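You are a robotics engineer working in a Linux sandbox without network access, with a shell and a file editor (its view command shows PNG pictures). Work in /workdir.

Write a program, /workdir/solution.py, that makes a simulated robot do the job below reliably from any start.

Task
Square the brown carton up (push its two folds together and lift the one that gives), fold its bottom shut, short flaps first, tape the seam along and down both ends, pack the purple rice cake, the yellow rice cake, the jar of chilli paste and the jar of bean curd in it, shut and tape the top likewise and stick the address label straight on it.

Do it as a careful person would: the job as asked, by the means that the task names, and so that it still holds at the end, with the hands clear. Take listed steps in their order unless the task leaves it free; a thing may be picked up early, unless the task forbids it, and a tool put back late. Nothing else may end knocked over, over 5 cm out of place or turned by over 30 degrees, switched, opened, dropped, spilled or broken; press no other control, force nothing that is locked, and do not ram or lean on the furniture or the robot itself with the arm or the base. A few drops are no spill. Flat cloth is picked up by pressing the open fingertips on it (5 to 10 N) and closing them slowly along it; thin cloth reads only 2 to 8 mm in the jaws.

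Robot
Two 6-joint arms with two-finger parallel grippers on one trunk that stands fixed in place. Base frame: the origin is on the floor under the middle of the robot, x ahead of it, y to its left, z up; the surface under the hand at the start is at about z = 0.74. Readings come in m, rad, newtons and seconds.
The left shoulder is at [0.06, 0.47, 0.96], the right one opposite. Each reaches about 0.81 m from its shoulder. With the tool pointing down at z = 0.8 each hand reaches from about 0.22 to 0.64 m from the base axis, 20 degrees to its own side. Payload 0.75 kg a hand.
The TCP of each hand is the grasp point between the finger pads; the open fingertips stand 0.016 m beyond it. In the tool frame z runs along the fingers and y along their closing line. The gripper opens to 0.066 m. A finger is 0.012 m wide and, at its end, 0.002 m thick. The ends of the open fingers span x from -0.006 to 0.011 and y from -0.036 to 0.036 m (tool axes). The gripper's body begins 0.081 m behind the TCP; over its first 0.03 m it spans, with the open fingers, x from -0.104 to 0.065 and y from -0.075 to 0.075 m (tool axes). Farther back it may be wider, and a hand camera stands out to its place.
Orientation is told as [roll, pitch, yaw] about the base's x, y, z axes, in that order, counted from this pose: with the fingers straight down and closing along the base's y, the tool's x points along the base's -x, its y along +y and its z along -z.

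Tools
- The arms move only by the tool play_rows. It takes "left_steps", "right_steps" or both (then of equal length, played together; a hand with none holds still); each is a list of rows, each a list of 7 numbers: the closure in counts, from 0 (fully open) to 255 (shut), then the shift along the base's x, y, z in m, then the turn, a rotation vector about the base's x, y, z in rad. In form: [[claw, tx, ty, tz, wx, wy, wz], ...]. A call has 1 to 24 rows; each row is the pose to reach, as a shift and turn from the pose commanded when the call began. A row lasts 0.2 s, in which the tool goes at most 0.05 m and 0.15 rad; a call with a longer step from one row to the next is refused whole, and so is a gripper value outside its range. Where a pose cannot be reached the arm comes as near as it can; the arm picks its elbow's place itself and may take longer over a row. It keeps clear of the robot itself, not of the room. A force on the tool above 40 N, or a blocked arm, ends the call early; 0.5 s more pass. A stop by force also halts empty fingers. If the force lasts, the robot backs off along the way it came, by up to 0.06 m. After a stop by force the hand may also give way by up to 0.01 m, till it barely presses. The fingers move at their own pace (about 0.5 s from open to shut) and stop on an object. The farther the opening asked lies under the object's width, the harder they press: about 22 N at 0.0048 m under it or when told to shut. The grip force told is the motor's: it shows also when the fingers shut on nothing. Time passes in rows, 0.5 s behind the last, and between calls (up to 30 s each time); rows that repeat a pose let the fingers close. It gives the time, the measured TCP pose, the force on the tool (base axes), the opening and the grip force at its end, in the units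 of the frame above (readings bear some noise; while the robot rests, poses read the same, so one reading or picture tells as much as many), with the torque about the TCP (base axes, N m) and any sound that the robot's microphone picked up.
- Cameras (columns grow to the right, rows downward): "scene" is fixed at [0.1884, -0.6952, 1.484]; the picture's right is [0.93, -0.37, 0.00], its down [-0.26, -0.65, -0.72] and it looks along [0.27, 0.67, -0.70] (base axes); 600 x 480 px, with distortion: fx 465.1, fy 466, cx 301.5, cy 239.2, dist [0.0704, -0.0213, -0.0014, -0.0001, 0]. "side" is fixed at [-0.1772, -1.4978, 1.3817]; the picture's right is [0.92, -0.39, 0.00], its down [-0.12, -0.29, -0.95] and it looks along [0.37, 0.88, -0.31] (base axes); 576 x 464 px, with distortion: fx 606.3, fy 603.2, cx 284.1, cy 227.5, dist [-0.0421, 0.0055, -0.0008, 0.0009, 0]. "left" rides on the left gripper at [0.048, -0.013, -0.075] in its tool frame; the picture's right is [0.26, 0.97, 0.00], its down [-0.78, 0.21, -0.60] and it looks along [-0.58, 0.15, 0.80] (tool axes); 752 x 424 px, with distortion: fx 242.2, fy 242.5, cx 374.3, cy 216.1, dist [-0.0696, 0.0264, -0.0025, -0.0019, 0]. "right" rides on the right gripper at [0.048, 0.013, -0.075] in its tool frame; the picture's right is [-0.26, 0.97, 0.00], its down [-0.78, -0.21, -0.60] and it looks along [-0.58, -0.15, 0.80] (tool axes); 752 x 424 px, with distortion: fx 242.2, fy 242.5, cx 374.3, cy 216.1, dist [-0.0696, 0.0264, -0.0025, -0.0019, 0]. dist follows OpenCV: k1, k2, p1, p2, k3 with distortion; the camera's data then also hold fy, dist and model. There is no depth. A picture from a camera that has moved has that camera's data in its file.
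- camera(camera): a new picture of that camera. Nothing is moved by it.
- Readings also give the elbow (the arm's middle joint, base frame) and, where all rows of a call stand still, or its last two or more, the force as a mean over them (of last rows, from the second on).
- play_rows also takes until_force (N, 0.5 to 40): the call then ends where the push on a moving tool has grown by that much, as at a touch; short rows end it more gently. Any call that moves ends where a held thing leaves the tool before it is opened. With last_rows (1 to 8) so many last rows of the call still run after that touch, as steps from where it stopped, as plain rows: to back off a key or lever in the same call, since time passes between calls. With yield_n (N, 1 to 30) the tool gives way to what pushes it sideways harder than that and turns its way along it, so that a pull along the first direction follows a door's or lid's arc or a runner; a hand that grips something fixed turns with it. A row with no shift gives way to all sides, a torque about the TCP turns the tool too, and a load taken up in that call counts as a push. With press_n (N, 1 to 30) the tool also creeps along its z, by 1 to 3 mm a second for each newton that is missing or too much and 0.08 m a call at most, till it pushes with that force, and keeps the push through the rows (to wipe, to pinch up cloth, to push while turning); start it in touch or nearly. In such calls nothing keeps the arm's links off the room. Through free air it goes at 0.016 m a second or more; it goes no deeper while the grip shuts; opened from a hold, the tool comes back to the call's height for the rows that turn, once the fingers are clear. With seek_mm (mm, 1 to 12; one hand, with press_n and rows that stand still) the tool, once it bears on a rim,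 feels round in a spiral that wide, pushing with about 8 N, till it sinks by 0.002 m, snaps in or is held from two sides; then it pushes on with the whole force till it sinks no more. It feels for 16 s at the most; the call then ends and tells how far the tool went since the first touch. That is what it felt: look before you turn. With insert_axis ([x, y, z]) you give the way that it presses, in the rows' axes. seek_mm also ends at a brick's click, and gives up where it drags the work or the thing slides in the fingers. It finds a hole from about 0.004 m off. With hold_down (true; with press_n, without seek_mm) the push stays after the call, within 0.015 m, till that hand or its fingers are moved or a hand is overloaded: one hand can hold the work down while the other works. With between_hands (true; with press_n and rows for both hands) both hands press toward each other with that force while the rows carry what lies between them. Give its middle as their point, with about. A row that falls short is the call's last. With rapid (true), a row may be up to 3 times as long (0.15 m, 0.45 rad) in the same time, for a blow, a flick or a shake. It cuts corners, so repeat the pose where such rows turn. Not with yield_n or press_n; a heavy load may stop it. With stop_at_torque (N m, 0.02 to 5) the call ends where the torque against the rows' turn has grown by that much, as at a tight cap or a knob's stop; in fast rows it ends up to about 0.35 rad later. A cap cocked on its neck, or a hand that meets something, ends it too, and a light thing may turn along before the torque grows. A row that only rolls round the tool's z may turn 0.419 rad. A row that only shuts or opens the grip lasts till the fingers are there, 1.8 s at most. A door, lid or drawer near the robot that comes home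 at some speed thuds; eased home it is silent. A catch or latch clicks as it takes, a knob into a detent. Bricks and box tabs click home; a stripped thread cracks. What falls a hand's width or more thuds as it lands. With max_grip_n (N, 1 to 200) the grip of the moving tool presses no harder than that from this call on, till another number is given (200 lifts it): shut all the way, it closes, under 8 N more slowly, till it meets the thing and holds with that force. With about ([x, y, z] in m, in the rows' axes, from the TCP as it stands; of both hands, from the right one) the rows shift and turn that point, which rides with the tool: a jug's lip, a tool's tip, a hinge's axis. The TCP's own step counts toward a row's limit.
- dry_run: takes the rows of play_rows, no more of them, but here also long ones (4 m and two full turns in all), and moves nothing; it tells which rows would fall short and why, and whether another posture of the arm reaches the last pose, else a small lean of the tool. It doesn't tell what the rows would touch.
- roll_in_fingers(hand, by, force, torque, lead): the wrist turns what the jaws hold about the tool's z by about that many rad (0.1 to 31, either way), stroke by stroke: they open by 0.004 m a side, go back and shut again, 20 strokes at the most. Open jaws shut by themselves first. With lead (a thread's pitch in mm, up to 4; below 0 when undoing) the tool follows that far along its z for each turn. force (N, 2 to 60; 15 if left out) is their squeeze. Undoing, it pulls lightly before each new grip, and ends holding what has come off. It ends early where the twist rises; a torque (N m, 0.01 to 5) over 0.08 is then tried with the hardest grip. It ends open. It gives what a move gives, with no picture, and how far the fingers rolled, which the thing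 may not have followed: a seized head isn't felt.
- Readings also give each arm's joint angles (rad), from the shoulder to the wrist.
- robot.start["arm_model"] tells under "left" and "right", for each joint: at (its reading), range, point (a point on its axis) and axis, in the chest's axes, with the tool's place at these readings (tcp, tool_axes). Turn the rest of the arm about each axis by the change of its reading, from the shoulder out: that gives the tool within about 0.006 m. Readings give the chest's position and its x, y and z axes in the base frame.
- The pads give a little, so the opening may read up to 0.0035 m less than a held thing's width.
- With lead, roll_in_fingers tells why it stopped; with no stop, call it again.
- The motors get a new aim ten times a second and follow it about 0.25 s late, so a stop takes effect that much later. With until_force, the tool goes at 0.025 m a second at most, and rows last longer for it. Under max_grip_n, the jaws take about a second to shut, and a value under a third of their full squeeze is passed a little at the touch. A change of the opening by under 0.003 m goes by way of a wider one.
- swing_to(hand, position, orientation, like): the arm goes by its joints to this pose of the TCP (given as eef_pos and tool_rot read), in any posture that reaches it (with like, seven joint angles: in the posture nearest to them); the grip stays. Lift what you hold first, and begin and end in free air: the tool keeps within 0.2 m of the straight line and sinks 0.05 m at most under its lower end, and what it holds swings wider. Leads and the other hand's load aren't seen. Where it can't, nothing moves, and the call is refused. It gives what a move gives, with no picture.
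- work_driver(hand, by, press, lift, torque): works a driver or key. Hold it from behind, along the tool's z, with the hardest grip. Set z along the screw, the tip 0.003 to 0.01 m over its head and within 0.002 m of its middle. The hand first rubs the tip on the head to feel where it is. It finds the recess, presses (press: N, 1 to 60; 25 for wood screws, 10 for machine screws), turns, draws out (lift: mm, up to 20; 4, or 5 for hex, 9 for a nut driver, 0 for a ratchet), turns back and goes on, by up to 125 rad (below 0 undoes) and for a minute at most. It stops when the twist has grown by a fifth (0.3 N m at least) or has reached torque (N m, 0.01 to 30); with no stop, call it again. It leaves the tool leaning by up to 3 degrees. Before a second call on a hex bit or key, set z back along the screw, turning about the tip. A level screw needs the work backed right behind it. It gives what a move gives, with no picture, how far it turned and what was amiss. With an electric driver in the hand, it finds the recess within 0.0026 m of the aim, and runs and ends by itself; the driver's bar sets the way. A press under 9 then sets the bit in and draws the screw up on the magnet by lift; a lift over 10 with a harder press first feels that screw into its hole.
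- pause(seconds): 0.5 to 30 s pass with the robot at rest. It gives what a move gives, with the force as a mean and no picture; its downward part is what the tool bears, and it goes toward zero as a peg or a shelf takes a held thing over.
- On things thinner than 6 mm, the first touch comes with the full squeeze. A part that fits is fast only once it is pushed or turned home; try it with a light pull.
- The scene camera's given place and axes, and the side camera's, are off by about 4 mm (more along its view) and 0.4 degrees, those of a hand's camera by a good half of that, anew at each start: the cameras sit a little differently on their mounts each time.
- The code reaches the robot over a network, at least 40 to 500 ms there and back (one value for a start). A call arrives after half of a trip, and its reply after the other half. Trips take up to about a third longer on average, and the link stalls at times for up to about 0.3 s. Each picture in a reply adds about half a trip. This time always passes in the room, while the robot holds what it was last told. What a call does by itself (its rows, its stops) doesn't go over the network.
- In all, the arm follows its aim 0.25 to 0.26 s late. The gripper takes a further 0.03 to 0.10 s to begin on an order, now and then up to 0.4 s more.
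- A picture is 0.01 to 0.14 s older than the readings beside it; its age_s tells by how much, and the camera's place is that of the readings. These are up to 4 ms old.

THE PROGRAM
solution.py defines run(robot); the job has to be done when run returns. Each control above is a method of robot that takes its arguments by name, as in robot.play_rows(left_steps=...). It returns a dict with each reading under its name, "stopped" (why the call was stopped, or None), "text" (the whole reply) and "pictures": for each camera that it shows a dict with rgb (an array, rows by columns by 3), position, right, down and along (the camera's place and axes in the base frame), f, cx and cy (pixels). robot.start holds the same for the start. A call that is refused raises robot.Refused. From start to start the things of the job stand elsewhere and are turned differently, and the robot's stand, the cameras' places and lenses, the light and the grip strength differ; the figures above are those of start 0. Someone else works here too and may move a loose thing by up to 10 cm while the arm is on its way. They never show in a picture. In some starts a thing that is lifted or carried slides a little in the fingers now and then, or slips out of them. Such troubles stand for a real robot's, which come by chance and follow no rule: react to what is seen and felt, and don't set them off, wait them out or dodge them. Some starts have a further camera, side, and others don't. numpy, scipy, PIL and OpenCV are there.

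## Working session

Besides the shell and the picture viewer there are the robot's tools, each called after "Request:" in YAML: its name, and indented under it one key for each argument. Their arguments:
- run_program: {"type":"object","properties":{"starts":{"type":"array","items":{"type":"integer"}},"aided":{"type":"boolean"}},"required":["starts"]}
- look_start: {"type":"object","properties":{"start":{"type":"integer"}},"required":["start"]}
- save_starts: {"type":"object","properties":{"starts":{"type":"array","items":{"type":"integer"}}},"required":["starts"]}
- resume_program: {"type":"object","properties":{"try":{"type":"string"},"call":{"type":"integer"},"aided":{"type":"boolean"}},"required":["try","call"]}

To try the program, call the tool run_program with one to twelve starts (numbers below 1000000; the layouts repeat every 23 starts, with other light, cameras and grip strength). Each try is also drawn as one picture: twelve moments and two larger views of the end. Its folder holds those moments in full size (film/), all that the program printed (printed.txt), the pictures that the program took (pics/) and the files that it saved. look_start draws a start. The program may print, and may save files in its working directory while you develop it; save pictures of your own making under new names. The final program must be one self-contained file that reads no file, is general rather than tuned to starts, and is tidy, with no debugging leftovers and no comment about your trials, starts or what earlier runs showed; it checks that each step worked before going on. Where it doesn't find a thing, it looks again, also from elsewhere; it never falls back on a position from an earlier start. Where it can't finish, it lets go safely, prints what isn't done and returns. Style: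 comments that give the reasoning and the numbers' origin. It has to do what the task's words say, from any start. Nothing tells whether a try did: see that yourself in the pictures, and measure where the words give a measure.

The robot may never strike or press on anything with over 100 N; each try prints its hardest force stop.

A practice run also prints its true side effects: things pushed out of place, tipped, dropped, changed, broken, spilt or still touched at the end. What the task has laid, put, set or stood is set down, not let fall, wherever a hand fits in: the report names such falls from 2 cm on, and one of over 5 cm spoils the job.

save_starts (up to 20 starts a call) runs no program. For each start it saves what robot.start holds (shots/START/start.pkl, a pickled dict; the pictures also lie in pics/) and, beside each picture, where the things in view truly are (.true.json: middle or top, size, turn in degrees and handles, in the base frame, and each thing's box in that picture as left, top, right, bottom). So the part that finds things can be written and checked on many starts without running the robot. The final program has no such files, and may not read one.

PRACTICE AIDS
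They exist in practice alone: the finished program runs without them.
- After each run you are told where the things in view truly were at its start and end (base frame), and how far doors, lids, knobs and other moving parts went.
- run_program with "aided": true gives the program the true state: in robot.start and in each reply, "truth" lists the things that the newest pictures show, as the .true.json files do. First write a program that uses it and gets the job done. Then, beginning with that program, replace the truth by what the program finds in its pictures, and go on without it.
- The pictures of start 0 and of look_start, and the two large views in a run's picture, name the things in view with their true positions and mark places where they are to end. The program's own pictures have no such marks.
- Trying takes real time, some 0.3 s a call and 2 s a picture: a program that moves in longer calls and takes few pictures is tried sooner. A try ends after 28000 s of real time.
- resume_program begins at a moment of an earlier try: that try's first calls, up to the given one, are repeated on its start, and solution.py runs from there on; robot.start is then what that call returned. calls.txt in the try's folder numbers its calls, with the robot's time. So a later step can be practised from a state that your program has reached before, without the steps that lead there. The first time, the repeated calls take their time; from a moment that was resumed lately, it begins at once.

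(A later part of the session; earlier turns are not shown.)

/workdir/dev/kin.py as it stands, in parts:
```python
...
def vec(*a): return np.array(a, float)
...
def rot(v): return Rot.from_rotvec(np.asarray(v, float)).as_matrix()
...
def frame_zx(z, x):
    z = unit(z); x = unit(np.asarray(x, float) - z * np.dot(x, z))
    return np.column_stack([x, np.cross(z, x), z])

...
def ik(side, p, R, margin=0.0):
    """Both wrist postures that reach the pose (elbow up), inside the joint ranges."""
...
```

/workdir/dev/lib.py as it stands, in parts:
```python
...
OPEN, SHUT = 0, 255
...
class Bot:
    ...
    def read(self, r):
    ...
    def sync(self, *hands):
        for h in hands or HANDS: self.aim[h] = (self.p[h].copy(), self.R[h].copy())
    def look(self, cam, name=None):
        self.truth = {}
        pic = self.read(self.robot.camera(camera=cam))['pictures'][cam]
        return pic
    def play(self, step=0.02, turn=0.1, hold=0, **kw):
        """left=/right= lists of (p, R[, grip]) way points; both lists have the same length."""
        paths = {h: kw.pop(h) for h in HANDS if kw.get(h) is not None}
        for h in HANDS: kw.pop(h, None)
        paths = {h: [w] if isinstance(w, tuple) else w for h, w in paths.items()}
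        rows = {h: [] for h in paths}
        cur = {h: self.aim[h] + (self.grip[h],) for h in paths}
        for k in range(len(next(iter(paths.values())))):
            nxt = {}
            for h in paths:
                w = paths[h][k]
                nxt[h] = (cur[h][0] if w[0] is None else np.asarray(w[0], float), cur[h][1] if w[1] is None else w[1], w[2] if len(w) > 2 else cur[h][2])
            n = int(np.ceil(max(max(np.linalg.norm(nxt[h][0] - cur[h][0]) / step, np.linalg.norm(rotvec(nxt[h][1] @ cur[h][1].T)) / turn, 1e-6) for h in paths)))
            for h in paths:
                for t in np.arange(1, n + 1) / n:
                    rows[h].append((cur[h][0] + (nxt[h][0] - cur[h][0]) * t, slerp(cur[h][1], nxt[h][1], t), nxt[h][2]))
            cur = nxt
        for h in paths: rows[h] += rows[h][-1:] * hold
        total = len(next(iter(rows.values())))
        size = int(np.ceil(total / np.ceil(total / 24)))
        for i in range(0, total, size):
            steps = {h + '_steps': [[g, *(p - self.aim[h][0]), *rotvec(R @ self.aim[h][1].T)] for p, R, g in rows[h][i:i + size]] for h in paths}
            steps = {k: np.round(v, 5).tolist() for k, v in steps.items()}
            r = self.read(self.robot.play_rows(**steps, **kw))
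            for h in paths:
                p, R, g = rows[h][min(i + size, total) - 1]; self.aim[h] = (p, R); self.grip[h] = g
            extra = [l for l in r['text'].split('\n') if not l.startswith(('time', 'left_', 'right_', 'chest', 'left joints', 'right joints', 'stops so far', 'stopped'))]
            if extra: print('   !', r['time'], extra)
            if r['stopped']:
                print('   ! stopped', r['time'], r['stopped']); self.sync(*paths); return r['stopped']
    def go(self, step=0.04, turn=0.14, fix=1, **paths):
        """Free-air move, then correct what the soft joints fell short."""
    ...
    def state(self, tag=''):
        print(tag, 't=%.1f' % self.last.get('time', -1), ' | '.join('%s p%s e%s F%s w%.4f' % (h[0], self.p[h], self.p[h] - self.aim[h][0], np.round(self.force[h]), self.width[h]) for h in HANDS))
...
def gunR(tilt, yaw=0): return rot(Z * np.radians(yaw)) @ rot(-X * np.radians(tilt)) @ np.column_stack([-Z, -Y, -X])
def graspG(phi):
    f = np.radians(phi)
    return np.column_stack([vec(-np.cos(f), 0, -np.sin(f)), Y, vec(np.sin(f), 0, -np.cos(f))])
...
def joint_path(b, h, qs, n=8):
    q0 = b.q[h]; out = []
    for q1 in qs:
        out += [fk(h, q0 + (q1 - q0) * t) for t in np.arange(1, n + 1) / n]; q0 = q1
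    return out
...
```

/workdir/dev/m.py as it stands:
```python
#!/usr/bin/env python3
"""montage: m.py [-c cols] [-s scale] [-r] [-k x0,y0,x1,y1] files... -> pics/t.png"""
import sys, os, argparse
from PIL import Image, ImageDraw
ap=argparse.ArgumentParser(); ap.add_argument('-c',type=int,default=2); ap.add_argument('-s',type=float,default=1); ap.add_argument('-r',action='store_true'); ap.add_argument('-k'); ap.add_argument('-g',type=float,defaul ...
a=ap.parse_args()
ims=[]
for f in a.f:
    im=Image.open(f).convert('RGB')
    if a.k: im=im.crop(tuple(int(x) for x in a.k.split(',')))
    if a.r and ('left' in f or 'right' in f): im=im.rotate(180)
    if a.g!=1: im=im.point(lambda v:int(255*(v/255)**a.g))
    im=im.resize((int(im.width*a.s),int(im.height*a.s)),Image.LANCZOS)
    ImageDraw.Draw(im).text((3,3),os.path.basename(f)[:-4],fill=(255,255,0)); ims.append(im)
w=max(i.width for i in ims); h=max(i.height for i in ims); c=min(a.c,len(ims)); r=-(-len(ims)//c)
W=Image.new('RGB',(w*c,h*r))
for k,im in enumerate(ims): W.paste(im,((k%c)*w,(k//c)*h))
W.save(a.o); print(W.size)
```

Request:
resume_program:
  try: "runs/009_start16"
  call: 18
  aided: true

```text
start 16: the program ran to its end; ended at 48 s after 20 calls; force stops 0; side effects: pc gun is still touched; picture: runs/010_start16/film.png
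truly, at the start (base frame, m): brown carton middle [0.41, -0.015, 0.742], turned -90.0 degrees; purple rice cake middle [0.335, 0.185, 0.758], turned -87.0 degrees; brown carton inside top [0.36, -0.015, 0.828], turned -90.0 degrees; yellow rice cake middle [0.302, 0.298, 0.758], turned -35.0 degrees; jar of chilli paste middle [0.42, 0.278, 0.769], turned 174.0 degrees; jar of bean curd middle [0.616, 0.156, 0.769], turned 180.0 degrees; address label middle [0.515, 0.285, 0.815], turned -90.0 degrees; brown carton left bottom flap middle [0.315, 0.02, 0.749], turned to 0.0 degrees (shut 90.0, open 0.0); brown carton front bottom flap middle [0.311, -0.015, 0.742], turned to 0.0 degrees (shut 90.0, open 0.0); brown carton left wall middle [0.41, 0.02, 0.749], turned to 2.0 degrees (shut 90.0, open 0.0); brown carton back bottom flap middle [0.311, -0.185, 0.752], turned to 0.0 degrees (shut 90.0, open 0.0); brown carton back wall middle [0.41, -0.185, 0.752], turned to 178.0 degrees (shut 90.0, open 0.0); brown carton left top flap middle [0.505, 0.02, 0.749], turned to 0.0 degrees (shut 90.0, open 0.0); brown carton front top flap middle [0.509, -0.015, 0.742], turned to 0.0 degrees (shut 90.0, open 0.0); brown carton right bottom flap middle [0.315, -0.22, 0.745], turned to -0.0 degrees (shut 90.0, open 0.0); brown carton right wall middle [0.41, -0.22, 0.745], turned to 2.0 degrees (shut 90.0, open 0.0)
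truly, at the end (base frame, m): brown carton middle [0.412, -0.017, 0.742], turned -90.0 degrees; purple rice cake middle [0.335, 0.185, 0.758], turned -87.0 degrees; brown carton inside top [0.362, -0.017, 0.828], turned -90.0 degrees; yellow rice cake middle [0.302, 0.298, 0.758], turned -35.0 degrees; jar of chilli paste middle [0.42, 0.278, 0.769], turned 174.0 degrees; jar of bean curd middle [0.616, 0.156, 0.769], turned 180.0 degrees; address label middle [0.515, 0.285, 0.815], turned -90.0 degrees; brown carton left wall middle [0.412, 0.018, 0.749], turned to 2.0 degrees (shut 90.0, open 0.0); red tape gun middle [0.38, -0.146, 0.95], turned 12.0 degrees; brown carton left top flap middle [0.507, 0.018, 0.749], turned to 0.0 degrees (shut 90.0, open 0.0); brown carton left bottom flap middle [0.317, 0.018, 0.749], turned to 0.0 degrees (shut 90.0, open 0.0); brown carton front top flap middle [0.511, -0.017, 0.742], turned to 0.0 degrees (shut 90.0, open 0.0); brown carton front bottom flap middle [0.313, -0.017, 0.742], turned to 0.1 degrees (shut 90.0, open 0.0); brown carton back wall middle [0.411, -0.187, 0.752], turned to 178.0 degrees (shut 90.0, open 0.0); label feeder middle [0.541, 0.285, 0.777], turned -90.0 degrees; brown carton back top flap middle [0.51, -0.187, 0.752], turned to 0.0 degrees (shut 90.0, open 0.0)
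truly, parts that move: brown carton left bottom flap turns from 90 (shut) to 0 (open) degrees: 0 at the start, 0 to 0 on the way, 0 at the end; brown carton front bottom flap turns from 90 (shut) to 0 (open) degrees: 0 at the start, 0 to 0.1 on the way, 0.1 at the end; brown carton left wall turns from 90 (shut) to 0 (open) degrees: 2 at the start, 2 to 2 on the way, 2 at the end; brown carton back bottom flap turns from 90 (shut) to 0 (open) degrees: 0 at the start, 0 to 0 on the way, 0 at the end; brown carton back wall turns from 90 (shut) to 0 (open) degrees: 178 at the start, 178 to 178 on the way, 178 at the end; brown carton left top flap turns from 90 (shut) to 0 (open) degrees: 0 at the start, 0 to 0 on the way, 0 at the end; brown carton front top flap turns from 90 (shut) to 0 (open) degrees: 0 at the start, 0 to 0 on the way, 0 at the end; brown carton right bottom flap turns from 90 (shut) to 0 (open) degrees: -0 at the start, -0 to -0 on the way, -0 at the end
  6. 11.] w0.0658 | r p[ 0.38  -0.285  1.037] e[0.    0.001 0.001] F[-0. -1. -4.] w0.0216
low t=30.0 l p[0.422 0.059 0.764] e[ 0.002 -0.001  0.009] F[-4.  5. 10.] w0.0658 | r p[ 0.383 -0.281  0.995] e[0.003 0.004 0.008] F[ 0.  1. -2.] w0.0216
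   ! stopped 32.9 stopped in row 12 (right hand): the force on the tool changed by as much as was asked; the commanded pose now lies on the row's line, as far along as the tool got
touch t=32.9 l p[0.422 0.058 0.764] e[ 0.002 -0.002  0.009] F[-1.  2.  5.] w0.0658 | r p[ 0.383 -0.281  0.964] e[0. 0. 0.] F[0. 0. 2.] w0.0216
press t=33.7 l p[0.422 0.058 0.764] e[ 0.002 -0.002  0.009] F[-0. -0.  3.] w0.0658 | r p[ 0.384 -0.28   0.964] e[0.001 0.001 0.006] F[ 0. -1.  4.] w0.0216
press {'centre': [0.385, -0.289, 0.905], 'yaw': 30.0, 'tilt': 94, 'handles': [[0.378, -0.275, 0.999]]} [] T [0.24 0.26 0.06]
draw t=35.4 l p[0.422 0.058 0.765] e[ 0.002 -0.002  0.01 ] F[-1.  2.  3.] w0.0658 | r p[ 0.383 -0.265  0.964] e[-0.    -0.004  0.006] F[-1. -3.  5.] w0.0216
draw t=36.8 l p[0.422 0.058 0.765] e[ 0.003 -0.002  0.01 ] F[-0.  1.  3.] w0.0658 | r p[ 0.384 -0.245  0.964] e[ 0.001 -0.004  0.006] F[-2. -3.  5.] w0.0216
draw t=38.2 l p[0.423 0.058 0.765] e[ 0.003 -0.002  0.01 ] F[-1.  1.  2.] w0.0659 | r p[ 0.383 -0.224  0.964] e[ 0.001 -0.004  0.006] F[-2. -3.  6.] w0.0216
draw t=39.5 l p[0.423 0.058 0.765] e[ 0.003 -0.002  0.01 ] F[0. 0. 0.] w0.0660 | r p[ 0.384 -0.205  0.963] e[ 0.001 -0.005  0.005] F[-1. -3.  4.] w0.0216
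draw t=40.9 l p[0.423 0.058 0.765] e[ 0.003 -0.002  0.01 ] F[-0.  0. -0.] w0.0660 | r p[ 0.384 -0.185  0.963] e[ 0.001 -0.004  0.005] F[-1. -3.  6.] w0.0216
draw t=42.3 l p[0.423 0.058 0.765] e[ 0.003 -0.002  0.01 ] F[0. 1. 0.] w0.0660 | r p[ 0.385 -0.165  0.963] e[ 0.002 -0.004  0.005] F[-0. -4.  4.] w0.0216
drawn {'centre': [0.385, -0.173, 0.905], 'yaw': 27.0, 'tilt': 94, 'handles': [[0.379, -0.159, 0.999]]} [] T [0.24 0.   0.03]
lift t=44.1 l p[0.423 0.058 0.765] e[ 0.003 -0.002  0.01 ] F[-1. -0. -0.] w0.0660 | r p[ 0.381 -0.157  0.969] e[-0.002 -0.006 -0.009] F[-0. -2. -5.] w0.0216
lift t=45.7 l p[0.423 0.058 0.765] e[ 0.003 -0.002  0.01 ] F[-0. -0. -0.] w0.0660 | r p[ 0.381 -0.145  0.988] e[-0.002 -0.004 -0.01 ] F[-1. -2. -5.] w0.0216
lift t=47.3 l p[0.423 0.058 0.765] e[ 0.003 -0.002  0.01 ] F[0. 1. 0.] w0.0660 | r p[ 0.38  -0.135  1.007] e[-0.003 -0.004 -0.011] F[-1. -3. -6.] w0.0216
lifted {'centre': [0.38, -0.146, 0.95], 'yaw': 12.0, 'tilt': 93, 'handles': [[0.375, -0.129, 1.043]]} [] T [0.12 0.   0.02]
```

```bash
cd /workdir; d=$(ls -d runs/* | tail -1); dev/m.py -c 3 -s 1.6 -g 0.7 -k 80,100,400,400 $(ls $d/pics/*side.png | tail -3); tail -2 $d/calls.txt
```

```text
(1536, 480)
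37 47.4 s camera
38 47.5 s camera
```

View /workdir/pics/t.png

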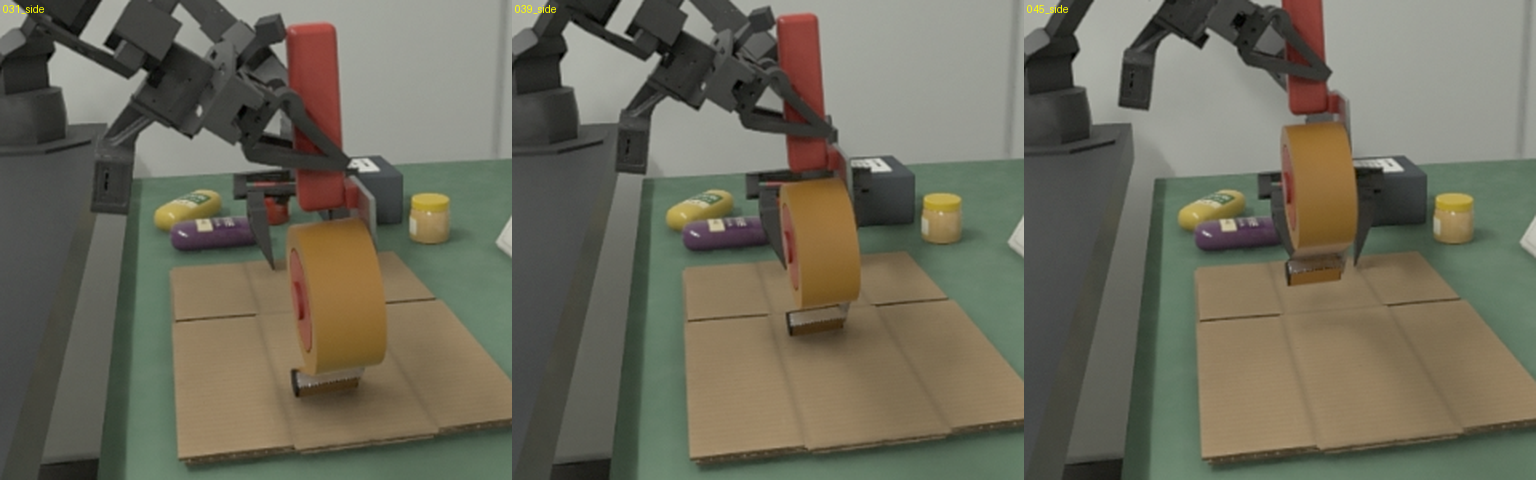

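```bash
cd /workdir; cat > solution.py <<'EOF'
import sys; sys.path.insert(0,'/workdir/dev')
from lib import *
def gun(b,tag):
    t=b.truth.get('red tape gun'); print(tag,t and {k:t[k] for k in t if k not in('name','box','size','foot_top_z')}, [(k,b.truth[k]) for k in b.truth if 'tape' in k and 'gun' not in k], 'T',b.torque['right'])
def run(robot):
    b=Bot(robot); b.grip['right']=SHUT
    b.play(left=(b.p['left']-Z*0.015,None))
    b.play(right=(vec(0.39,-0.28,0.99),rot(Y*np.radians(4.5))@b.R['right'])); b.state('low')
    b.play(right=(b.aim['right'][0]-Z*0.06,None),step=0.004,until_force=4); b.state('touch')
    b.play(right=(b.aim['right'][0]-Z*0.014,None),hold=3); b.state('press'); b.look('side'); gun(b,'press')
    for k in range(4):
        b.play(right=(b.aim['right'][0]+Y*0.025,None),step=0.005); b.state('draw')
    b.look('side'); gun(b,'drawn')
    for k in range(3):
        b.play(right=(b.aim['right'][0]+Z*0.02+Y*0.01,None),step=0.005); b.state('lift')
    b.look('side'); gun(b,'lifted')
EOF
```

```text
(no output)
```

Request:
resume_program:
  try: "runs/010_start16"
  call: 38
  aided: true

```text
start 16: the program ran to its end; ended at 67 s after 14 calls; force stops 0; side effects: pc gun is still touched; picture: runs/011_start16/film.png
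truly, at the start (base frame, m): brown carton middle [0.41, -0.015, 0.742], turned -90.0 degrees; purple rice cake middle [0.335, 0.185, 0.758], turned -87.0 degrees; brown carton inside top [0.36, -0.015, 0.828], turned -90.0 degrees; yellow rice cake middle [0.302, 0.298, 0.758], turned -35.0 degrees; jar of chilli paste middle [0.42, 0.278, 0.769], turned 174.0 degrees; jar of bean curd middle [0.616, 0.156, 0.769], turned 180.0 degrees; address label middle [0.515, 0.285, 0.815], turned -90.0 degrees; brown carton left bottom flap middle [0.315, 0.02, 0.749], turned to 0.0 degrees (shut 90.0, open 0.0); brown carton front bottom flap middle [0.311, -0.015, 0.742], turned to 0.0 degrees (shut 90.0, open 0.0); brown carton left wall middle [0.41, 0.02, 0.749], turned to 2.0 degrees (shut 90.0, open 0.0); brown carton back bottom flap middle [0.311, -0.185, 0.752], turned to 0.0 degrees (shut 90.0, open 0.0); brown carton back wall middle [0.41, -0.185, 0.752], turned to 178.0 degrees (shut 90.0, open 0.0); brown carton left top flap middle [0.505, 0.02, 0.749], turned to 0.0 degrees (shut 90.0, open 0.0); brown carton front top flap middle [0.509, -0.015, 0.742], turned to 0.0 degrees (shut 90.0, open 0.0); brown carton right bottom flap middle [0.315, -0.22, 0.745], turned to -0.0 degrees (shut 90.0, open 0.0); brown carton right wall middle [0.41, -0.22, 0.745], turned to 2.0 degrees (shut 90.0, open 0.0)
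truly, at the end (base frame, m): brown carton middle [0.413, -0.02, 0.742], turned -90.0 degrees; purple rice cake middle [0.335, 0.185, 0.758], turned -87.0 degrees; brown carton inside top [0.364, -0.02, 0.828], turned -90.0 degrees; yellow rice cake middle [0.302, 0.298, 0.758], turned -35.0 degrees; jar of chilli paste middle [0.42, 0.278, 0.769], turned 174.0 degrees; jar of bean curd middle [0.616, 0.156, 0.769], turned 180.0 degrees; address label middle [0.515, 0.285, 0.815], turned -90.0 degrees; brown carton left wall middle [0.413, 0.015, 0.749], turned to 2.0 degrees (shut 90.0, open 0.0); red tape gun middle [0.386, -0.163, 0.944], turned 163.0 degrees; brown carton left top flap middle [0.508, 0.015, 0.749], turned to 0.0 degrees (shut 90.0, open 0.0); brown carton front top flap middle [0.512, -0.02, 0.742], turned to 0.0 degrees (shut 90.0, open 0.0); brown carton left bottom flap middle [0.319, 0.016, 0.749], turned to 0.0 degrees (shut 90.0, open 0.0); brown carton front bottom flap middle [0.314, -0.019, 0.742], turned to 0.1 degrees (shut 90.0, open 0.0); brown carton back wall middle [0.412, -0.19, 0.752], turned to 178.0 degrees (shut 90.0, open 0.0); label feeder middle [0.541, 0.285, 0.777], turned -90.0 degrees; brown carton back top flap middle [0.511, -0.19, 0.752], turned to 0.0 degrees (shut 90.0, open 0.0)
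truly, parts that move: brown carton left bottom flap turns from 90 (shut) to 0 (open) degrees: 0 at the start, 0 to 0 on the way, 0 at the end; brown carton front bottom flap turns from 90 (shut) to 0 (open) degrees: 0 at the start, 0 to 0.1 on the way, 0.1 at the end; brown carton left wall turns from 90 (shut) to 0 (open) degrees: 2 at the start, 2 to 2 on the way, 2 at the end; brown carton back bottom flap turns from 90 (shut) to 0 (open) degrees: 0 at the start, 0 to 0 on the way, 0 at the end; brown carton back wall turns from 90 (shut) to 0 (open) degrees: 178 at the start, 178 to 178 on the way, 178 at the end; brown carton left top flap turns from 90 (shut) to 0 (open) degrees: 0 at the start, 0 to 0 on the way, 0 at the end; brown carton front top flap turns from 90 (shut) to 0 (open) degrees: 0 at the start, 0 to 0 on the way, 0 at the end; brown carton right bottom flap turns from 90 (shut) to 0 (open) degrees: -0 at the start, -0 to -0 on the way, -0 at the end
low t=50.5 l p[0.425 0.055 0.764] e[ 0.002 -0.003  0.014] F[-5.  6. 13.] w0.0660 | r p[ 0.391 -0.275  0.996] e[0.001 0.005 0.006] F[ 3.  2. -5.] w0.0217
   ! stopped 53.6 stopped in row 12 (right hand): the force on the tool changed by as much as was asked; the commanded pose now lies on the row's line, as far along as the tool got
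touch t=53.6 l p[0.425 0.055 0.764] e[ 0.002 -0.003  0.014] F[-1.  3.  4.] w0.0660 | r p[ 0.39  -0.275  0.964] e[0. 0. 0.] F[1. 0. 1.] w0.0217
press t=55.0 l p[0.425 0.055 0.764] e[ 0.002 -0.003  0.014] F[-0.  3.  3.] w0.0660 | r p[ 0.394 -0.272  0.963] e[0.004 0.003 0.013] F[-1.  0.  9.] w0.0217
press {'centre': [0.39, -0.281, 0.904], 'yaw': 104.0, 'tilt': 89, 'handles': [[0.391, -0.267, 0.999]]} [] T [0.36 0.13 0.04]
draw t=56.9 l p[0.425 0.055 0.765] e[ 0.003 -0.003  0.015] F[-1.  2.  4.] w0.0660 | r p[ 0.397 -0.254  0.963] e[ 0.006 -0.004  0.012] F[-1. -4. 12.] w0.0218
draw t=58.5 l p[0.425 0.055 0.765] e[ 0.003 -0.003  0.015] F[0. 2. 4.] w0.0660 | r p[ 0.397 -0.23   0.963] e[ 0.007 -0.004  0.012] F[-1. -3. 11.] w0.0218
draw t=60.0 l p[0.425 0.055 0.765] e[ 0.003 -0.003  0.015] F[0. 1. 0.] w0.0660 | r p[ 0.397 -0.203  0.963] e[ 0.007 -0.003  0.012] F[-1. -3. 11.] w0.0218
draw t=61.6 l p[0.425 0.055 0.765] e[ 0.003 -0.003  0.015] F[ 0. -1.  1.] w0.0660 | r p[ 0.398 -0.178  0.962] e[ 0.008 -0.003  0.012] F[-1. -3. 10.] w0.0218
drawn {'centre': [0.394, -0.187, 0.904], 'yaw': 103.0, 'tilt': 89, 'handles': [[0.395, -0.174, 0.998]]} [] T [0.37 0.05 0.  ]
lift t=63.3 l p[0.425 0.055 0.765] e[ 0.003 -0.003  0.015] F[-0.  0.  0.] w0.0660 | r p[ 0.39  -0.172  0.964] e[-0.    -0.006 -0.007] F[-0. -3. -4.] w0.0216
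lift t=64.9 l p[0.425 0.055 0.765] e[ 0.003 -0.003  0.015] F[1. 1. 0.] w0.0660 | r p[ 0.391 -0.161  0.981] e[ 0.    -0.006 -0.009] F[-1. -3. -4.] w0.0216
lift t=66.5 l p[0.425 0.055 0.765] e[ 0.003 -0.003  0.015] F[-0.  0. -0.] w0.0660 | r p[ 0.391 -0.151  1.001] e[ 0.001 -0.006 -0.009] F[-1. -2. -4.] w0.0216
lifted {'centre': [0.386, -0.163, 0.944], 'yaw': 163.0, 'tilt': 88, 'handles': [[0.389, -0.147, 1.037]]} [] T [ 0.1  -0.04  0.08]
```

```bash
cd /workdir; d=$(ls -d runs/* | tail -1); dev/m.py -c 3 -s 1.6 -g 0.7 -k 80,100,400,400 $(ls $d/pics/*side.png | tail -3); tail -2 $d/calls.txt
```

```text
(1536, 480)
51 66.5 s play_rows
52 66.6 s camera
```

View /workdir/pics/t.png

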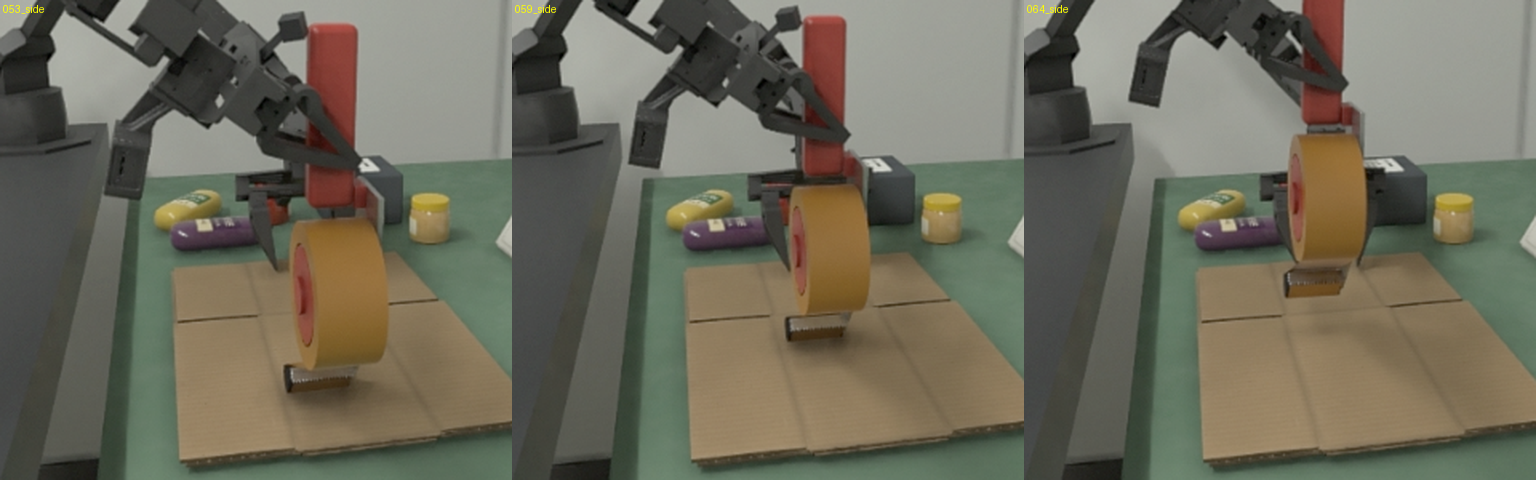

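```bash
cd /workdir; cat > solution.py <<'EOF'
import sys; sys.path.insert(0,'/workdir/dev')
from lib import *
def gun(b,tag):
    t=b.truth.get('red tape gun'); print(tag,t and {k:t[k] for k in t if k not in('name','box','size','foot_top_z')}, [(k,b.truth[k]) for k in b.truth if 'tape' in k and 'gun' not in k], 'T',b.torque['right'])
def run(robot):
    b=Bot(robot); b.grip['right']=SHUT
    G=graspG(39); grip=vec(-0.198,0.033,0)
    def pose(y,z,t): Rg=gunR(t); return vec(0.39,y,z)+Rg@grip, Rg@G
    b.play(right=pose(-0.15,0.82,0))
    for t,d in ((-36,1),(30,1),(0,-1)):
        y0=-0.2 if d>0 else -0.12
        b.play(right=pose(y0,0.82,t)); b.play(right=pose(y0,0.79,t)); b.state('low')
        b.play(right=(b.aim['right'][0]-Z*0.06,None),step=0.004,until_force=4)
        b.play(right=(b.aim['right'][0]-Z*0.010,None),hold=3); b.state('press'); b.look('side'); gun(b,'press')
        b.play(right=(b.aim['right'][0]+Y*0.06*d,None),step=0.005); b.state('draw')
        b.play(right=(b.aim['right'][0]+Z*0.05+Y*0.03*d,None),step=0.005); b.state('lift')
        b.look('side'); gun(b,'lifted')
EOF
```

```text
(no output)
```

Request:
resume_program:
  try: "runs/010_start16"
  call: 38
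  aided: true

```text
start 16: the program ran to its end; ended at 90 s after 25 calls; force stops 0; side effects: pc gun is still touched; picture: runs/012_start16/film.png
truly, at the start (base frame, m): brown carton middle [0.41, -0.015, 0.742], turned -90.0 degrees; purple rice cake middle [0.335, 0.185, 0.758], turned -87.0 degrees; brown carton inside top [0.36, -0.015, 0.828], turned -90.0 degrees; yellow rice cake middle [0.302, 0.298, 0.758], turned -35.0 degrees; jar of chilli paste middle [0.42, 0.278, 0.769], turned 174.0 degrees; jar of bean curd middle [0.616, 0.156, 0.769], turned 180.0 degrees; address label middle [0.515, 0.285, 0.815], turned -90.0 degrees; brown carton left bottom flap middle [0.315, 0.02, 0.749], turned to 0.0 degrees (shut 90.0, open 0.0); brown carton front bottom flap middle [0.311, -0.015, 0.742], turned to 0.0 degrees (shut 90.0, open 0.0); brown carton left wall middle [0.41, 0.02, 0.749], turned to 2.0 degrees (shut 90.0, open 0.0); brown carton back bottom flap middle [0.311, -0.185, 0.752], turned to 0.0 degrees (shut 90.0, open 0.0); brown carton back wall middle [0.41, -0.185, 0.752], turned to 178.0 degrees (shut 90.0, open 0.0); brown carton left top flap middle [0.505, 0.02, 0.749], turned to 0.0 degrees (shut 90.0, open 0.0); brown carton front top flap middle [0.509, -0.015, 0.742], turned to 0.0 degrees (shut 90.0, open 0.0); brown carton right bottom flap middle [0.315, -0.22, 0.745], turned to -0.0 degrees (shut 90.0, open 0.0); brown carton right wall middle [0.41, -0.22, 0.745], turned to 2.0 degrees (shut 90.0, open 0.0)
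truly, at the end (base frame, m): brown carton middle [0.412, -0.017, 0.742], turned -90.0 degrees; purple rice cake middle [0.335, 0.185, 0.758], turned -87.0 degrees; brown carton inside top [0.362, -0.017, 0.828], turned -90.0 degrees; yellow rice cake middle [0.302, 0.298, 0.758], turned -35.0 degrees; jar of chilli paste middle [0.42, 0.278, 0.769], turned 174.0 degrees; jar of bean curd middle [0.616, 0.156, 0.769], turned 180.0 degrees; address label middle [0.515, 0.285, 0.815], turned -90.0 degrees; brown carton left wall middle [0.412, 0.018, 0.749], turned to 2.0 degrees (shut 90.0, open 0.0); red tape gun middle [0.387, -0.23, 1.004], turned -82.0 degrees; brown carton left top flap middle [0.507, 0.018, 0.749], turned to 0.0 degrees (shut 90.0, open 0.0); brown carton left bottom flap middle [0.317, 0.018, 0.749], turned to 0.0 degrees (shut 90.0, open 0.0); brown carton front top flap middle [0.511, -0.017, 0.742], turned to 0.0 degrees (shut 90.0, open 0.0); brown carton front bottom flap middle [0.313, -0.017, 0.742], turned to 0.1 degrees (shut 90.0, open 0.0); brown carton back wall middle [0.411, -0.187, 0.752], turned to 178.0 degrees (shut 90.0, open 0.0); label feeder middle [0.541, 0.285, 0.777], turned -90.0 degrees; brown carton back top flap middle [0.51, -0.187, 0.752], turned to 0.0 degrees (shut 90.0, open 0.0)
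truly, parts that move: brown carton left bottom flap turns from 90 (shut) to 0 (open) degrees: 0 at the start, 0 to 0 on the way, 0 at the end; brown carton front bottom flap turns from 90 (shut) to 0 (open) degrees: 0 at the start, 0 to 0.1 on the way, 0.1 at the end; brown carton left wall turns from 90 (shut) to 0 (open) degrees: 2 at the start, 2 to 2 on the way, 2 at the end; brown carton back bottom flap turns from 90 (shut) to 0 (open) degrees: 0 at the start, 0 to 0 on the way, 0 at the end; brown carton back wall turns from 90 (shut) to 0 (open) degrees: 178 at the start, 178 to 178 on the way, 178 at the end; brown carton left top flap turns from 90 (shut) to 0 (open) degrees: 0 at the start, 0 to 0 on the way, 0 at the end; brown carton front top flap turns from 90 (shut) to 0 (open) degrees: 0 at the start, 0 to 0 on the way, 0 at the end; brown carton right bottom flap turns from 90 (shut) to 0 (open) degrees: -0 at the start, -0 to -0 on the way, -0 at the end
ached as far as the arm can: row 1 (row 1: joint 6 at its end (1 is at the shoulder); short by 0.007 m and 0.0 rad)']
press t=53.8 l p[0.423 0.058 0.765] e[ 0.  0. -0.] F[-1.  1.  1.] w0.0660 | r p[ 0.388 -0.315  0.967] e[-0.002  0.028  0.106] F[ 0. -0. -2.] w0.0217
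press {'centre': [0.382, -0.291, 0.905], 'yaw': 92.0, 'tilt': 89, 'handles': [[0.383, -0.326, 0.994]]} [] T [-0.12  0.05  0.06]
draw t=57.0 l p[0.423 0.058 0.765] e[ 0.  0. -0.] F[-0.  1. -0.] w0.0660 | r p[ 0.386 -0.258  0.959] e[-0.004  0.025  0.098] F[-2. -1. -3.] w0.0217
lift t=59.9 l p[0.423 0.058 0.765] e[ 0.  0. -0.] F[ 0. -1.  0.] w0.0660 | r p[ 0.388 -0.228  1.   ] e[-0.002  0.025  0.09 ] F[ 1. -1. -6.] w0.0217
lifted {'centre': [0.383, -0.206, 0.94], 'yaw': 91.0, 'tilt': 89, 'handles': [[0.384, -0.239, 1.029]]} [] T [-0.09  0.    0.03]
low t=64.0 l p[0.423 0.058 0.765] e[ 0.  0. -0.] F[0. 0. 1.] w0.0660 | r p[ 0.391 -0.1    1.08 ] e[0.001 0.03  0.102] F[ 0. -0. -2.] w0.0216
press t=69.0 l p[0.423 0.058 0.765] e[ 0.  0. -0.] F[ 0. -0. -1.] w0.0660 | r p[ 0.389 -0.101  1.01 ] e[-0.001  0.028  0.102] F[ 1.  0. -4.] w0.0216
press {'centre': [0.388, -0.144, 0.975], 'yaw': -86.0, 'tilt': 93, 'handles': [[0.385, -0.078, 1.044]]} [] T [ 0.23  0.07 -0.01]
draw t=72.1 l p[0.423 0.058 0.765] e[ 0.  0. -0.] F[-1.  0.  1.] w0.0660 | r p[ 0.391 -0.041  1.004] e[0.001 0.028 0.096] F[-2. -6. -5.] w0.0216
lift t=75.1 l p[0.423 0.058 0.765] e[ 0.  0. -0.] F[-0. -1.  1.] w0.0660 | r p[ 0.391 -0.01   1.052] e[0.001 0.03  0.094] F[-2. -7. -5.] w0.0216
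lifted {'centre': [0.387, -0.055, 1.017], 'yaw': -87.0, 'tilt': 93, 'handles': [[0.385, 0.012, 1.085]]} [] T [0.28 0.   0.03]
low t=78.2 l p[0.423 0.058 0.765] e[ 0.  0. -0.] F[ 0. -0. -0.] w0.0660 | r p[ 0.387 -0.117  1.081] e[-0.003  0.036  0.093] F[ 2.  3. -3.] w0.0216
press t=83.3 l p[0.423 0.058 0.765] e[ 0.  0. -0.] F[-1.  1.  0.] w0.0660 | r p[ 0.387 -0.123  1.02 ] e[-0.003  0.03   0.102] F[ 0.  1. -3.] w0.0216
press {'centre': [0.386, -0.14, 0.965], 'yaw': -67.0, 'tilt': 92, 'handles': [[0.383, -0.116, 1.057]]} [] T [0.08 0.05 0.  ]
draw t=86.4 l p[0.423 0.058 0.765] e[ 0.  0. -0.] F[ 0.  0. -0.] w0.0660 | r p[ 0.389 -0.179  1.012] e[-0.001  0.034  0.094] F[ 2.  3. -4.] w0.0216
lift t=89.4 l p[0.422 0.058 0.765] e[-0.  0. -0.] F[-0.  0. -1.] w0.0660 | r p[ 0.388 -0.211  1.058] e[-0.002  0.032  0.09 ] F[-0.  0. -6.] w0.0216
lifted {'centre': [0.387, -0.23, 1.004], 'yaw': -82.0, 'tilt': 91, 'handles': [[0.386, -0.204, 1.096]]} [] T [ 0.19 -0.05  0.04]
```

```bash
cd /workdir; d=$(ls -d runs/* | tail -1); dev/m.py -c 3 -s 1.4 -g 0.7 -k 80,100,400,400 $(ls $d/pics/*side.png | tail -6); tail -2 $d/calls.txt
```

```text
(1344, 840)
62 89.4 s play_rows
63 89.5 s camera
```

View /workdir/pics/t.png

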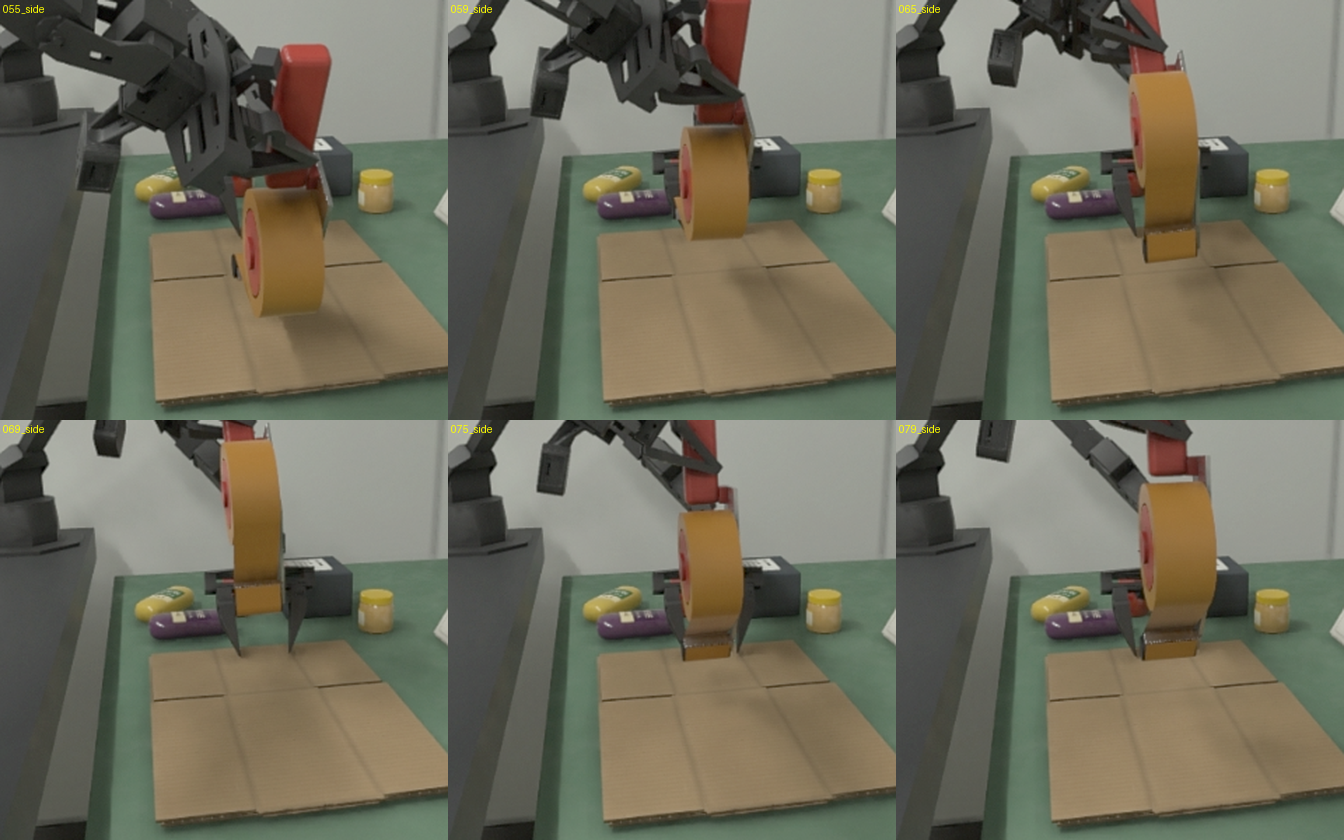

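```bash
cd /workdir; python3 - <<'EOF'
s=open('dev/lib.py').read()
s=s.replace("""        for h in paths: rows[h] += rows[h][-1:] * hold
""","""        for h in paths:
            q = self.q[h]
            for k, (p, R, g) in enumerate(rows[h]):
                c = [c for c in ik(h, p, R) if abs(c[3] + c[5] - q[3] - q[5]) < 1.0 or abs(c[3] - c[5] - q[3] + q[5]) < 0.5]
                if not c: raise RuntimeError('%s row %d/%d unreachable p=%s from q=%s; %s' % (h, k, len(rows[h]), p, q, ik(h, p, R)))
                q = min(c, key=lambda c: np.abs(c - q).sum())
        for h in paths: rows[h] += rows[h][-1:] * hold
""")
s=s.replace("""            if extra: print('   !', r['time'], extra)
""","""            if extra: print('   !', r['time'], extra)
            if 'as far as the arm can' in r['text']: self.sync(*paths); return 'short'
""").replace("print('   ! stopped', r['time'], r['stopped'])","print('   ! stopped', r['time'], r['stopped'][:90])")
open('dev/lib.py','w').write(s)
EOF
cat runs/009_start16/calls.txt | sed -n 9,14p
cat > solution.py <<'EOF'
import sys; sys.path.insert(0,'/workdir/dev')
from lib import *
def gun(b,tag):
    t=b.truth.get('red tape gun'); print(tag,t and {k:t[k] for k in t if k not in('name','box','size','foot_top_z')}, [(k,b.truth[k]) for k in b.truth if 'tape' in k and 'gun' not in k], 'T',b.torque['right'])
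def run(robot):
    b=Bot(robot); b.grip['right']=SHUT
    RL=frame_zx(vec(0,-.5,-1),Y)
    b.go(left=(vec(0.42,0.07,0.80),RL)); b.play(left=(vec(0.42,0.07,0.75),RL)); b.state('hold')
    G=graspG(39); grip=vec(-0.198,0.033,0)
    def pose(y,z,t): Rg=gunR(t); return vec(0.39,y,z)+Rg@grip, Rg@G
    b.play(right=(b.p['right']+Z*0.13,None),step=0.04)
    q=[x for x in ik('right',*pose(-0.15,0.86,0)) if x[4]>0][0]; print(b.q['right'],q)
    b.play(right=joint_path(b,'right',[q],24),step=0.045,turn=0.14); b.sync('right'); print(b.q['right'])
    for t,d in ((-36,1),(30,1),(0,-1)):
        y0=-0.13 if t<0 else -0.2
        b.play(right=pose(y0,0.82,t)); b.play(right=pose(y0,0.79,t)); b.state('low')
        b.play(right=(b.aim['right'][0]-Z*0.06,None),step=0.004,until_force=4)
        b.play(right=(b.aim['right'][0]-Z*0.010,None),hold=3); b.state('press'); b.look('side'); gun(b,'press')
        b.play(right=(b.aim['right'][0]+Y*0.06*d,None),step=0.005); b.state('draw')
        b.play(right=(b.aim['right'][0]+Z*0.05+Y*0.03*d,None),step=0.005); b.state('lift')
        b.look('side'); gun(b,'lifted')
EOF
```

```text
9 13.1 s play_rows
10 13.1 s camera
11 13.2 s camera
12 13.4 s camera
13 15.5 s play_rows
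14 20.5 s play_rows
```

Request:
resume_program:
  try: "runs/009_start16"
  call: 12
  aided: true

```text
start 16: the program ran to its end; ended at 65 s after 29 calls; force stops 0; side effects: pc gun is still touched; picture: runs/013_start16/film.png
truly, at the start (base frame, m): brown carton middle [0.41, -0.015, 0.742], turned -90.0 degrees; purple rice cake middle [0.335, 0.185, 0.758], turned -87.0 degrees; brown carton inside top [0.36, -0.015, 0.828], turned -90.0 degrees; yellow rice cake middle [0.302, 0.298, 0.758], turned -35.0 degrees; jar of chilli paste middle [0.42, 0.278, 0.769], turned 174.0 degrees; jar of bean curd middle [0.616, 0.156, 0.769], turned 180.0 degrees; address label middle [0.515, 0.285, 0.815], turned -90.0 degrees; brown carton left bottom flap middle [0.315, 0.02, 0.749], turned to 0.0 degrees (shut 90.0, open 0.0); brown carton front bottom flap middle [0.311, -0.015, 0.742], turned to 0.0 degrees (shut 90.0, open 0.0); brown carton left wall middle [0.41, 0.02, 0.749], turned to 2.0 degrees (shut 90.0, open 0.0); brown carton back bottom flap middle [0.311, -0.185, 0.752], turned to 0.0 degrees (shut 90.0, open 0.0); brown carton back wall middle [0.41, -0.185, 0.752], turned to 178.0 degrees (shut 90.0, open 0.0); brown carton left top flap middle [0.505, 0.02, 0.749], turned to 0.0 degrees (shut 90.0, open 0.0); brown carton front top flap middle [0.509, -0.015, 0.742], turned to 0.0 degrees (shut 90.0, open 0.0); brown carton right bottom flap middle [0.315, -0.22, 0.745], turned to -0.0 degrees (shut 90.0, open 0.0); brown carton right wall middle [0.41, -0.22, 0.745], turned to 2.0 degrees (shut 90.0, open 0.0)
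truly, at the end (base frame, m): brown carton middle [0.414, -0.021, 0.742], turned -91.0 degrees; purple rice cake middle [0.335, 0.185, 0.758], turned -87.0 degrees; brown carton inside top [0.365, -0.02, 0.828], turned -91.0 degrees; yellow rice cake middle [0.302, 0.298, 0.758], turned -35.0 degrees; jar of chilli paste middle [0.42, 0.278, 0.769], turned 174.0 degrees; jar of bean curd middle [0.616, 0.156, 0.769], turned 180.0 degrees; address label middle [0.515, 0.285, 0.815], turned -90.0 degrees; brown carton left wall middle [0.415, 0.014, 0.749], turned to 2.0 degrees (shut 90.0, open 0.0); red tape gun middle [0.383, -0.332, 0.933], turned 143.0 degrees; brown carton left top flap middle [0.51, 0.013, 0.749], turned to 0.0 degrees (shut 90.0, open 0.0); brown carton left bottom flap middle [0.32, 0.015, 0.749], turned to 0.0 degrees (shut 90.0, open 0.0); brown carton front top flap middle [0.513, -0.022, 0.742], turned to 0.0 degrees (shut 90.0, open 0.0); brown carton front bottom flap middle [0.316, -0.02, 0.742], turned to 0.1 degrees (shut 90.0, open 0.0); label feeder middle [0.541, 0.285, 0.777], turned -90.0 degrees; brown carton back wall middle [0.413, -0.191, 0.752], turned to 178.0 degrees (shut 90.0, open 0.0); brown carton back top flap middle [0.512, -0.192, 0.752], turned to 0.0 degrees (shut 90.0, open 0.0)
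truly, parts that move: brown carton left bottom flap turns from 90 (shut) to 0 (open) degrees: 0 at the start, 0 to 0 on the way, 0 at the end; brown carton front bottom flap turns from 90 (shut) to 0 (open) degrees: 0 at the start, 0 to 0.1 on the way, 0.1 at the end; brown carton left wall turns from 90 (shut) to 0 (open) degrees: 2 at the start, 2 to 2 on the way, 2 at the end; brown carton back bottom flap turns from 90 (shut) to 0 (open) degrees: 0 at the start, 0 to 0 on the way, 0 at the end; brown carton back wall turns from 90 (shut) to 0 (open) degrees: 178 at the start, 178 to 178 on the way, 178 at the end; brown carton left top flap turns from 90 (shut) to 0 (open) degrees: 0 at the start, 0 to 0 on the way, 0 at the end; brown carton front top flap turns from 90 (shut) to 0 (open) degrees: 0 at the start, 0 to 0.1 on the way, 0 at the end; brown carton right bottom flap turns from 90 (shut) to 0 (open) degrees: -0 at the start, -0 to -0 on the way, -0 at the end
], 'yaw': 89.0, 'tilt': 91, 'handles': [[0.387, -0.281, 0.926]]} [] T [ 0.61  0.11 -0.01]
draw t=34.2 l p[0.425 0.064 0.764] e[ 0.005 -0.006  0.014] F[-0. -1.  1.] w0.0662 | r p[ 0.394 -0.216  0.899] e[ 0.002 -0.007  0.005] F[-1. -3.  4.] w0.0220
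lift t=37.2 l p[0.425 0.064 0.764] e[ 0.006 -0.006  0.014] F[-0.  1.  0.] w0.0662 | r p[ 0.391 -0.187  0.929] e[-0.001 -0.008 -0.016] F[-0.  1. -7.] w0.0214
lifted {'centre': [0.385, -0.157, 0.869], 'yaw': 91.0, 'tilt': 90, 'handles': [[0.386, -0.198, 0.955]]} [] T [-0.13 -0.03 -0.02]
low t=41.3 l p[0.425 0.064 0.764] e[ 0.005 -0.006  0.014] F[ 1. -1.  1.] w0.0662 | r p[ 0.39  -0.132  0.978] e[ 0.    -0.002 -0.   ] F[-0.  0. -3.] w0.0214
   ! stopped 43.7 stopped in row 9 (right hand): the force on the tool changed by as much as was asked; the 
press t=45.1 l p[0.425 0.064 0.764] e[ 0.006 -0.006  0.014] F[0. 1. 1.] w0.0662 | r p[ 0.391 -0.131  0.951] e[0.    0.002 0.009] F[1. 1. 6.] w0.0214
press {'centre': [0.395, -0.168, 0.913], 'yaw': -85.0, 'tilt': 92, 'handles': [[0.39, -0.106, 0.985]]} [] T [-0.32  0.14 -0.02]
draw t=48.2 l p[0.426 0.064 0.764] e[ 0.006 -0.006  0.014] F[ 0.  1. -0.] w0.0662 | r p[ 0.395 -0.077  0.948] e[ 0.004 -0.004  0.006] F[-2. -5.  4.] w0.0215
lift t=51.2 l p[0.426 0.064 0.764] e[ 0.006 -0.006  0.014] F[-0.  0.  0.] w0.0662 | r p[ 0.391 -0.044  0.987] e[ 0.    -0.001 -0.006] F[-2. -6. -5.] w0.0215
lifted {'centre': [0.391, -0.082, 0.949], 'yaw': -90.0, 'tilt': 90, 'handles': [[0.391, -0.02, 1.021]]} [] T [ 0.3  -0.03  0.  ]
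low t=54.9 l p[0.426 0.064 0.764] e[ 0.006 -0.006  0.014] F[ 1. -0. -1.] w0.0662 | r p[ 0.387 -0.233  0.992] e[-0.003  0.     0.004] F[-1. -0. -2.] w0.0220
   ! stopped 57.4 stopped in row 10 (right hand): the force on the tool changed by as much as was asked; the
press t=58.7 l p[0.426 0.064 0.764] e[ 0.006 -0.006  0.014] F[0. 0. 1.] w0.0662 | r p[ 0.392 -0.23   0.968] e[0.002 0.001 0.01 ] F[-1. -0.  6.] w0.0218
press {'centre': [0.393, -0.237, 0.904], 'yaw': 58.0, 'tilt': 92, 'handles': [[0.39, -0.224, 0.998]]} [] T [ 0.23  0.16 -0.02]
draw t=61.8 l p[0.426 0.064 0.765] e[ 0.006 -0.006  0.015] F[-0.  1.  3.] w0.0662 | r p[ 0.391 -0.287  0.966] e[0.001 0.005 0.008] F[2. 3. 4.] w0.0221
lift t=64.8 l p[0.426 0.064 0.765] e[ 0.006 -0.006  0.015] F[-0. -1.  0.] w0.0662 | r p[ 0.385 -0.322  0.996] e[-0.005 -0.001 -0.012] F[ 1.  1. -6.] w0.0220
lifted {'centre': [0.383, -0.332, 0.933], 'yaw': 143.0, 'tilt': 88, 'handles': [[0.386, -0.317, 1.027]]} [] T [ 0.12 -0.03  0.01]
```

```bash
cd /workdir; d=$(ls -d runs/* | tail -1); dev/m.py -c 3 -s 1.4 -g 0.7 -k 80,100,400,400 $(ls $d/pics/*side.png | tail -6); tail -2 $d/calls.txt
```

```text
(1344, 840)
40 64.8 s play_rows
41 64.9 s camera
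```

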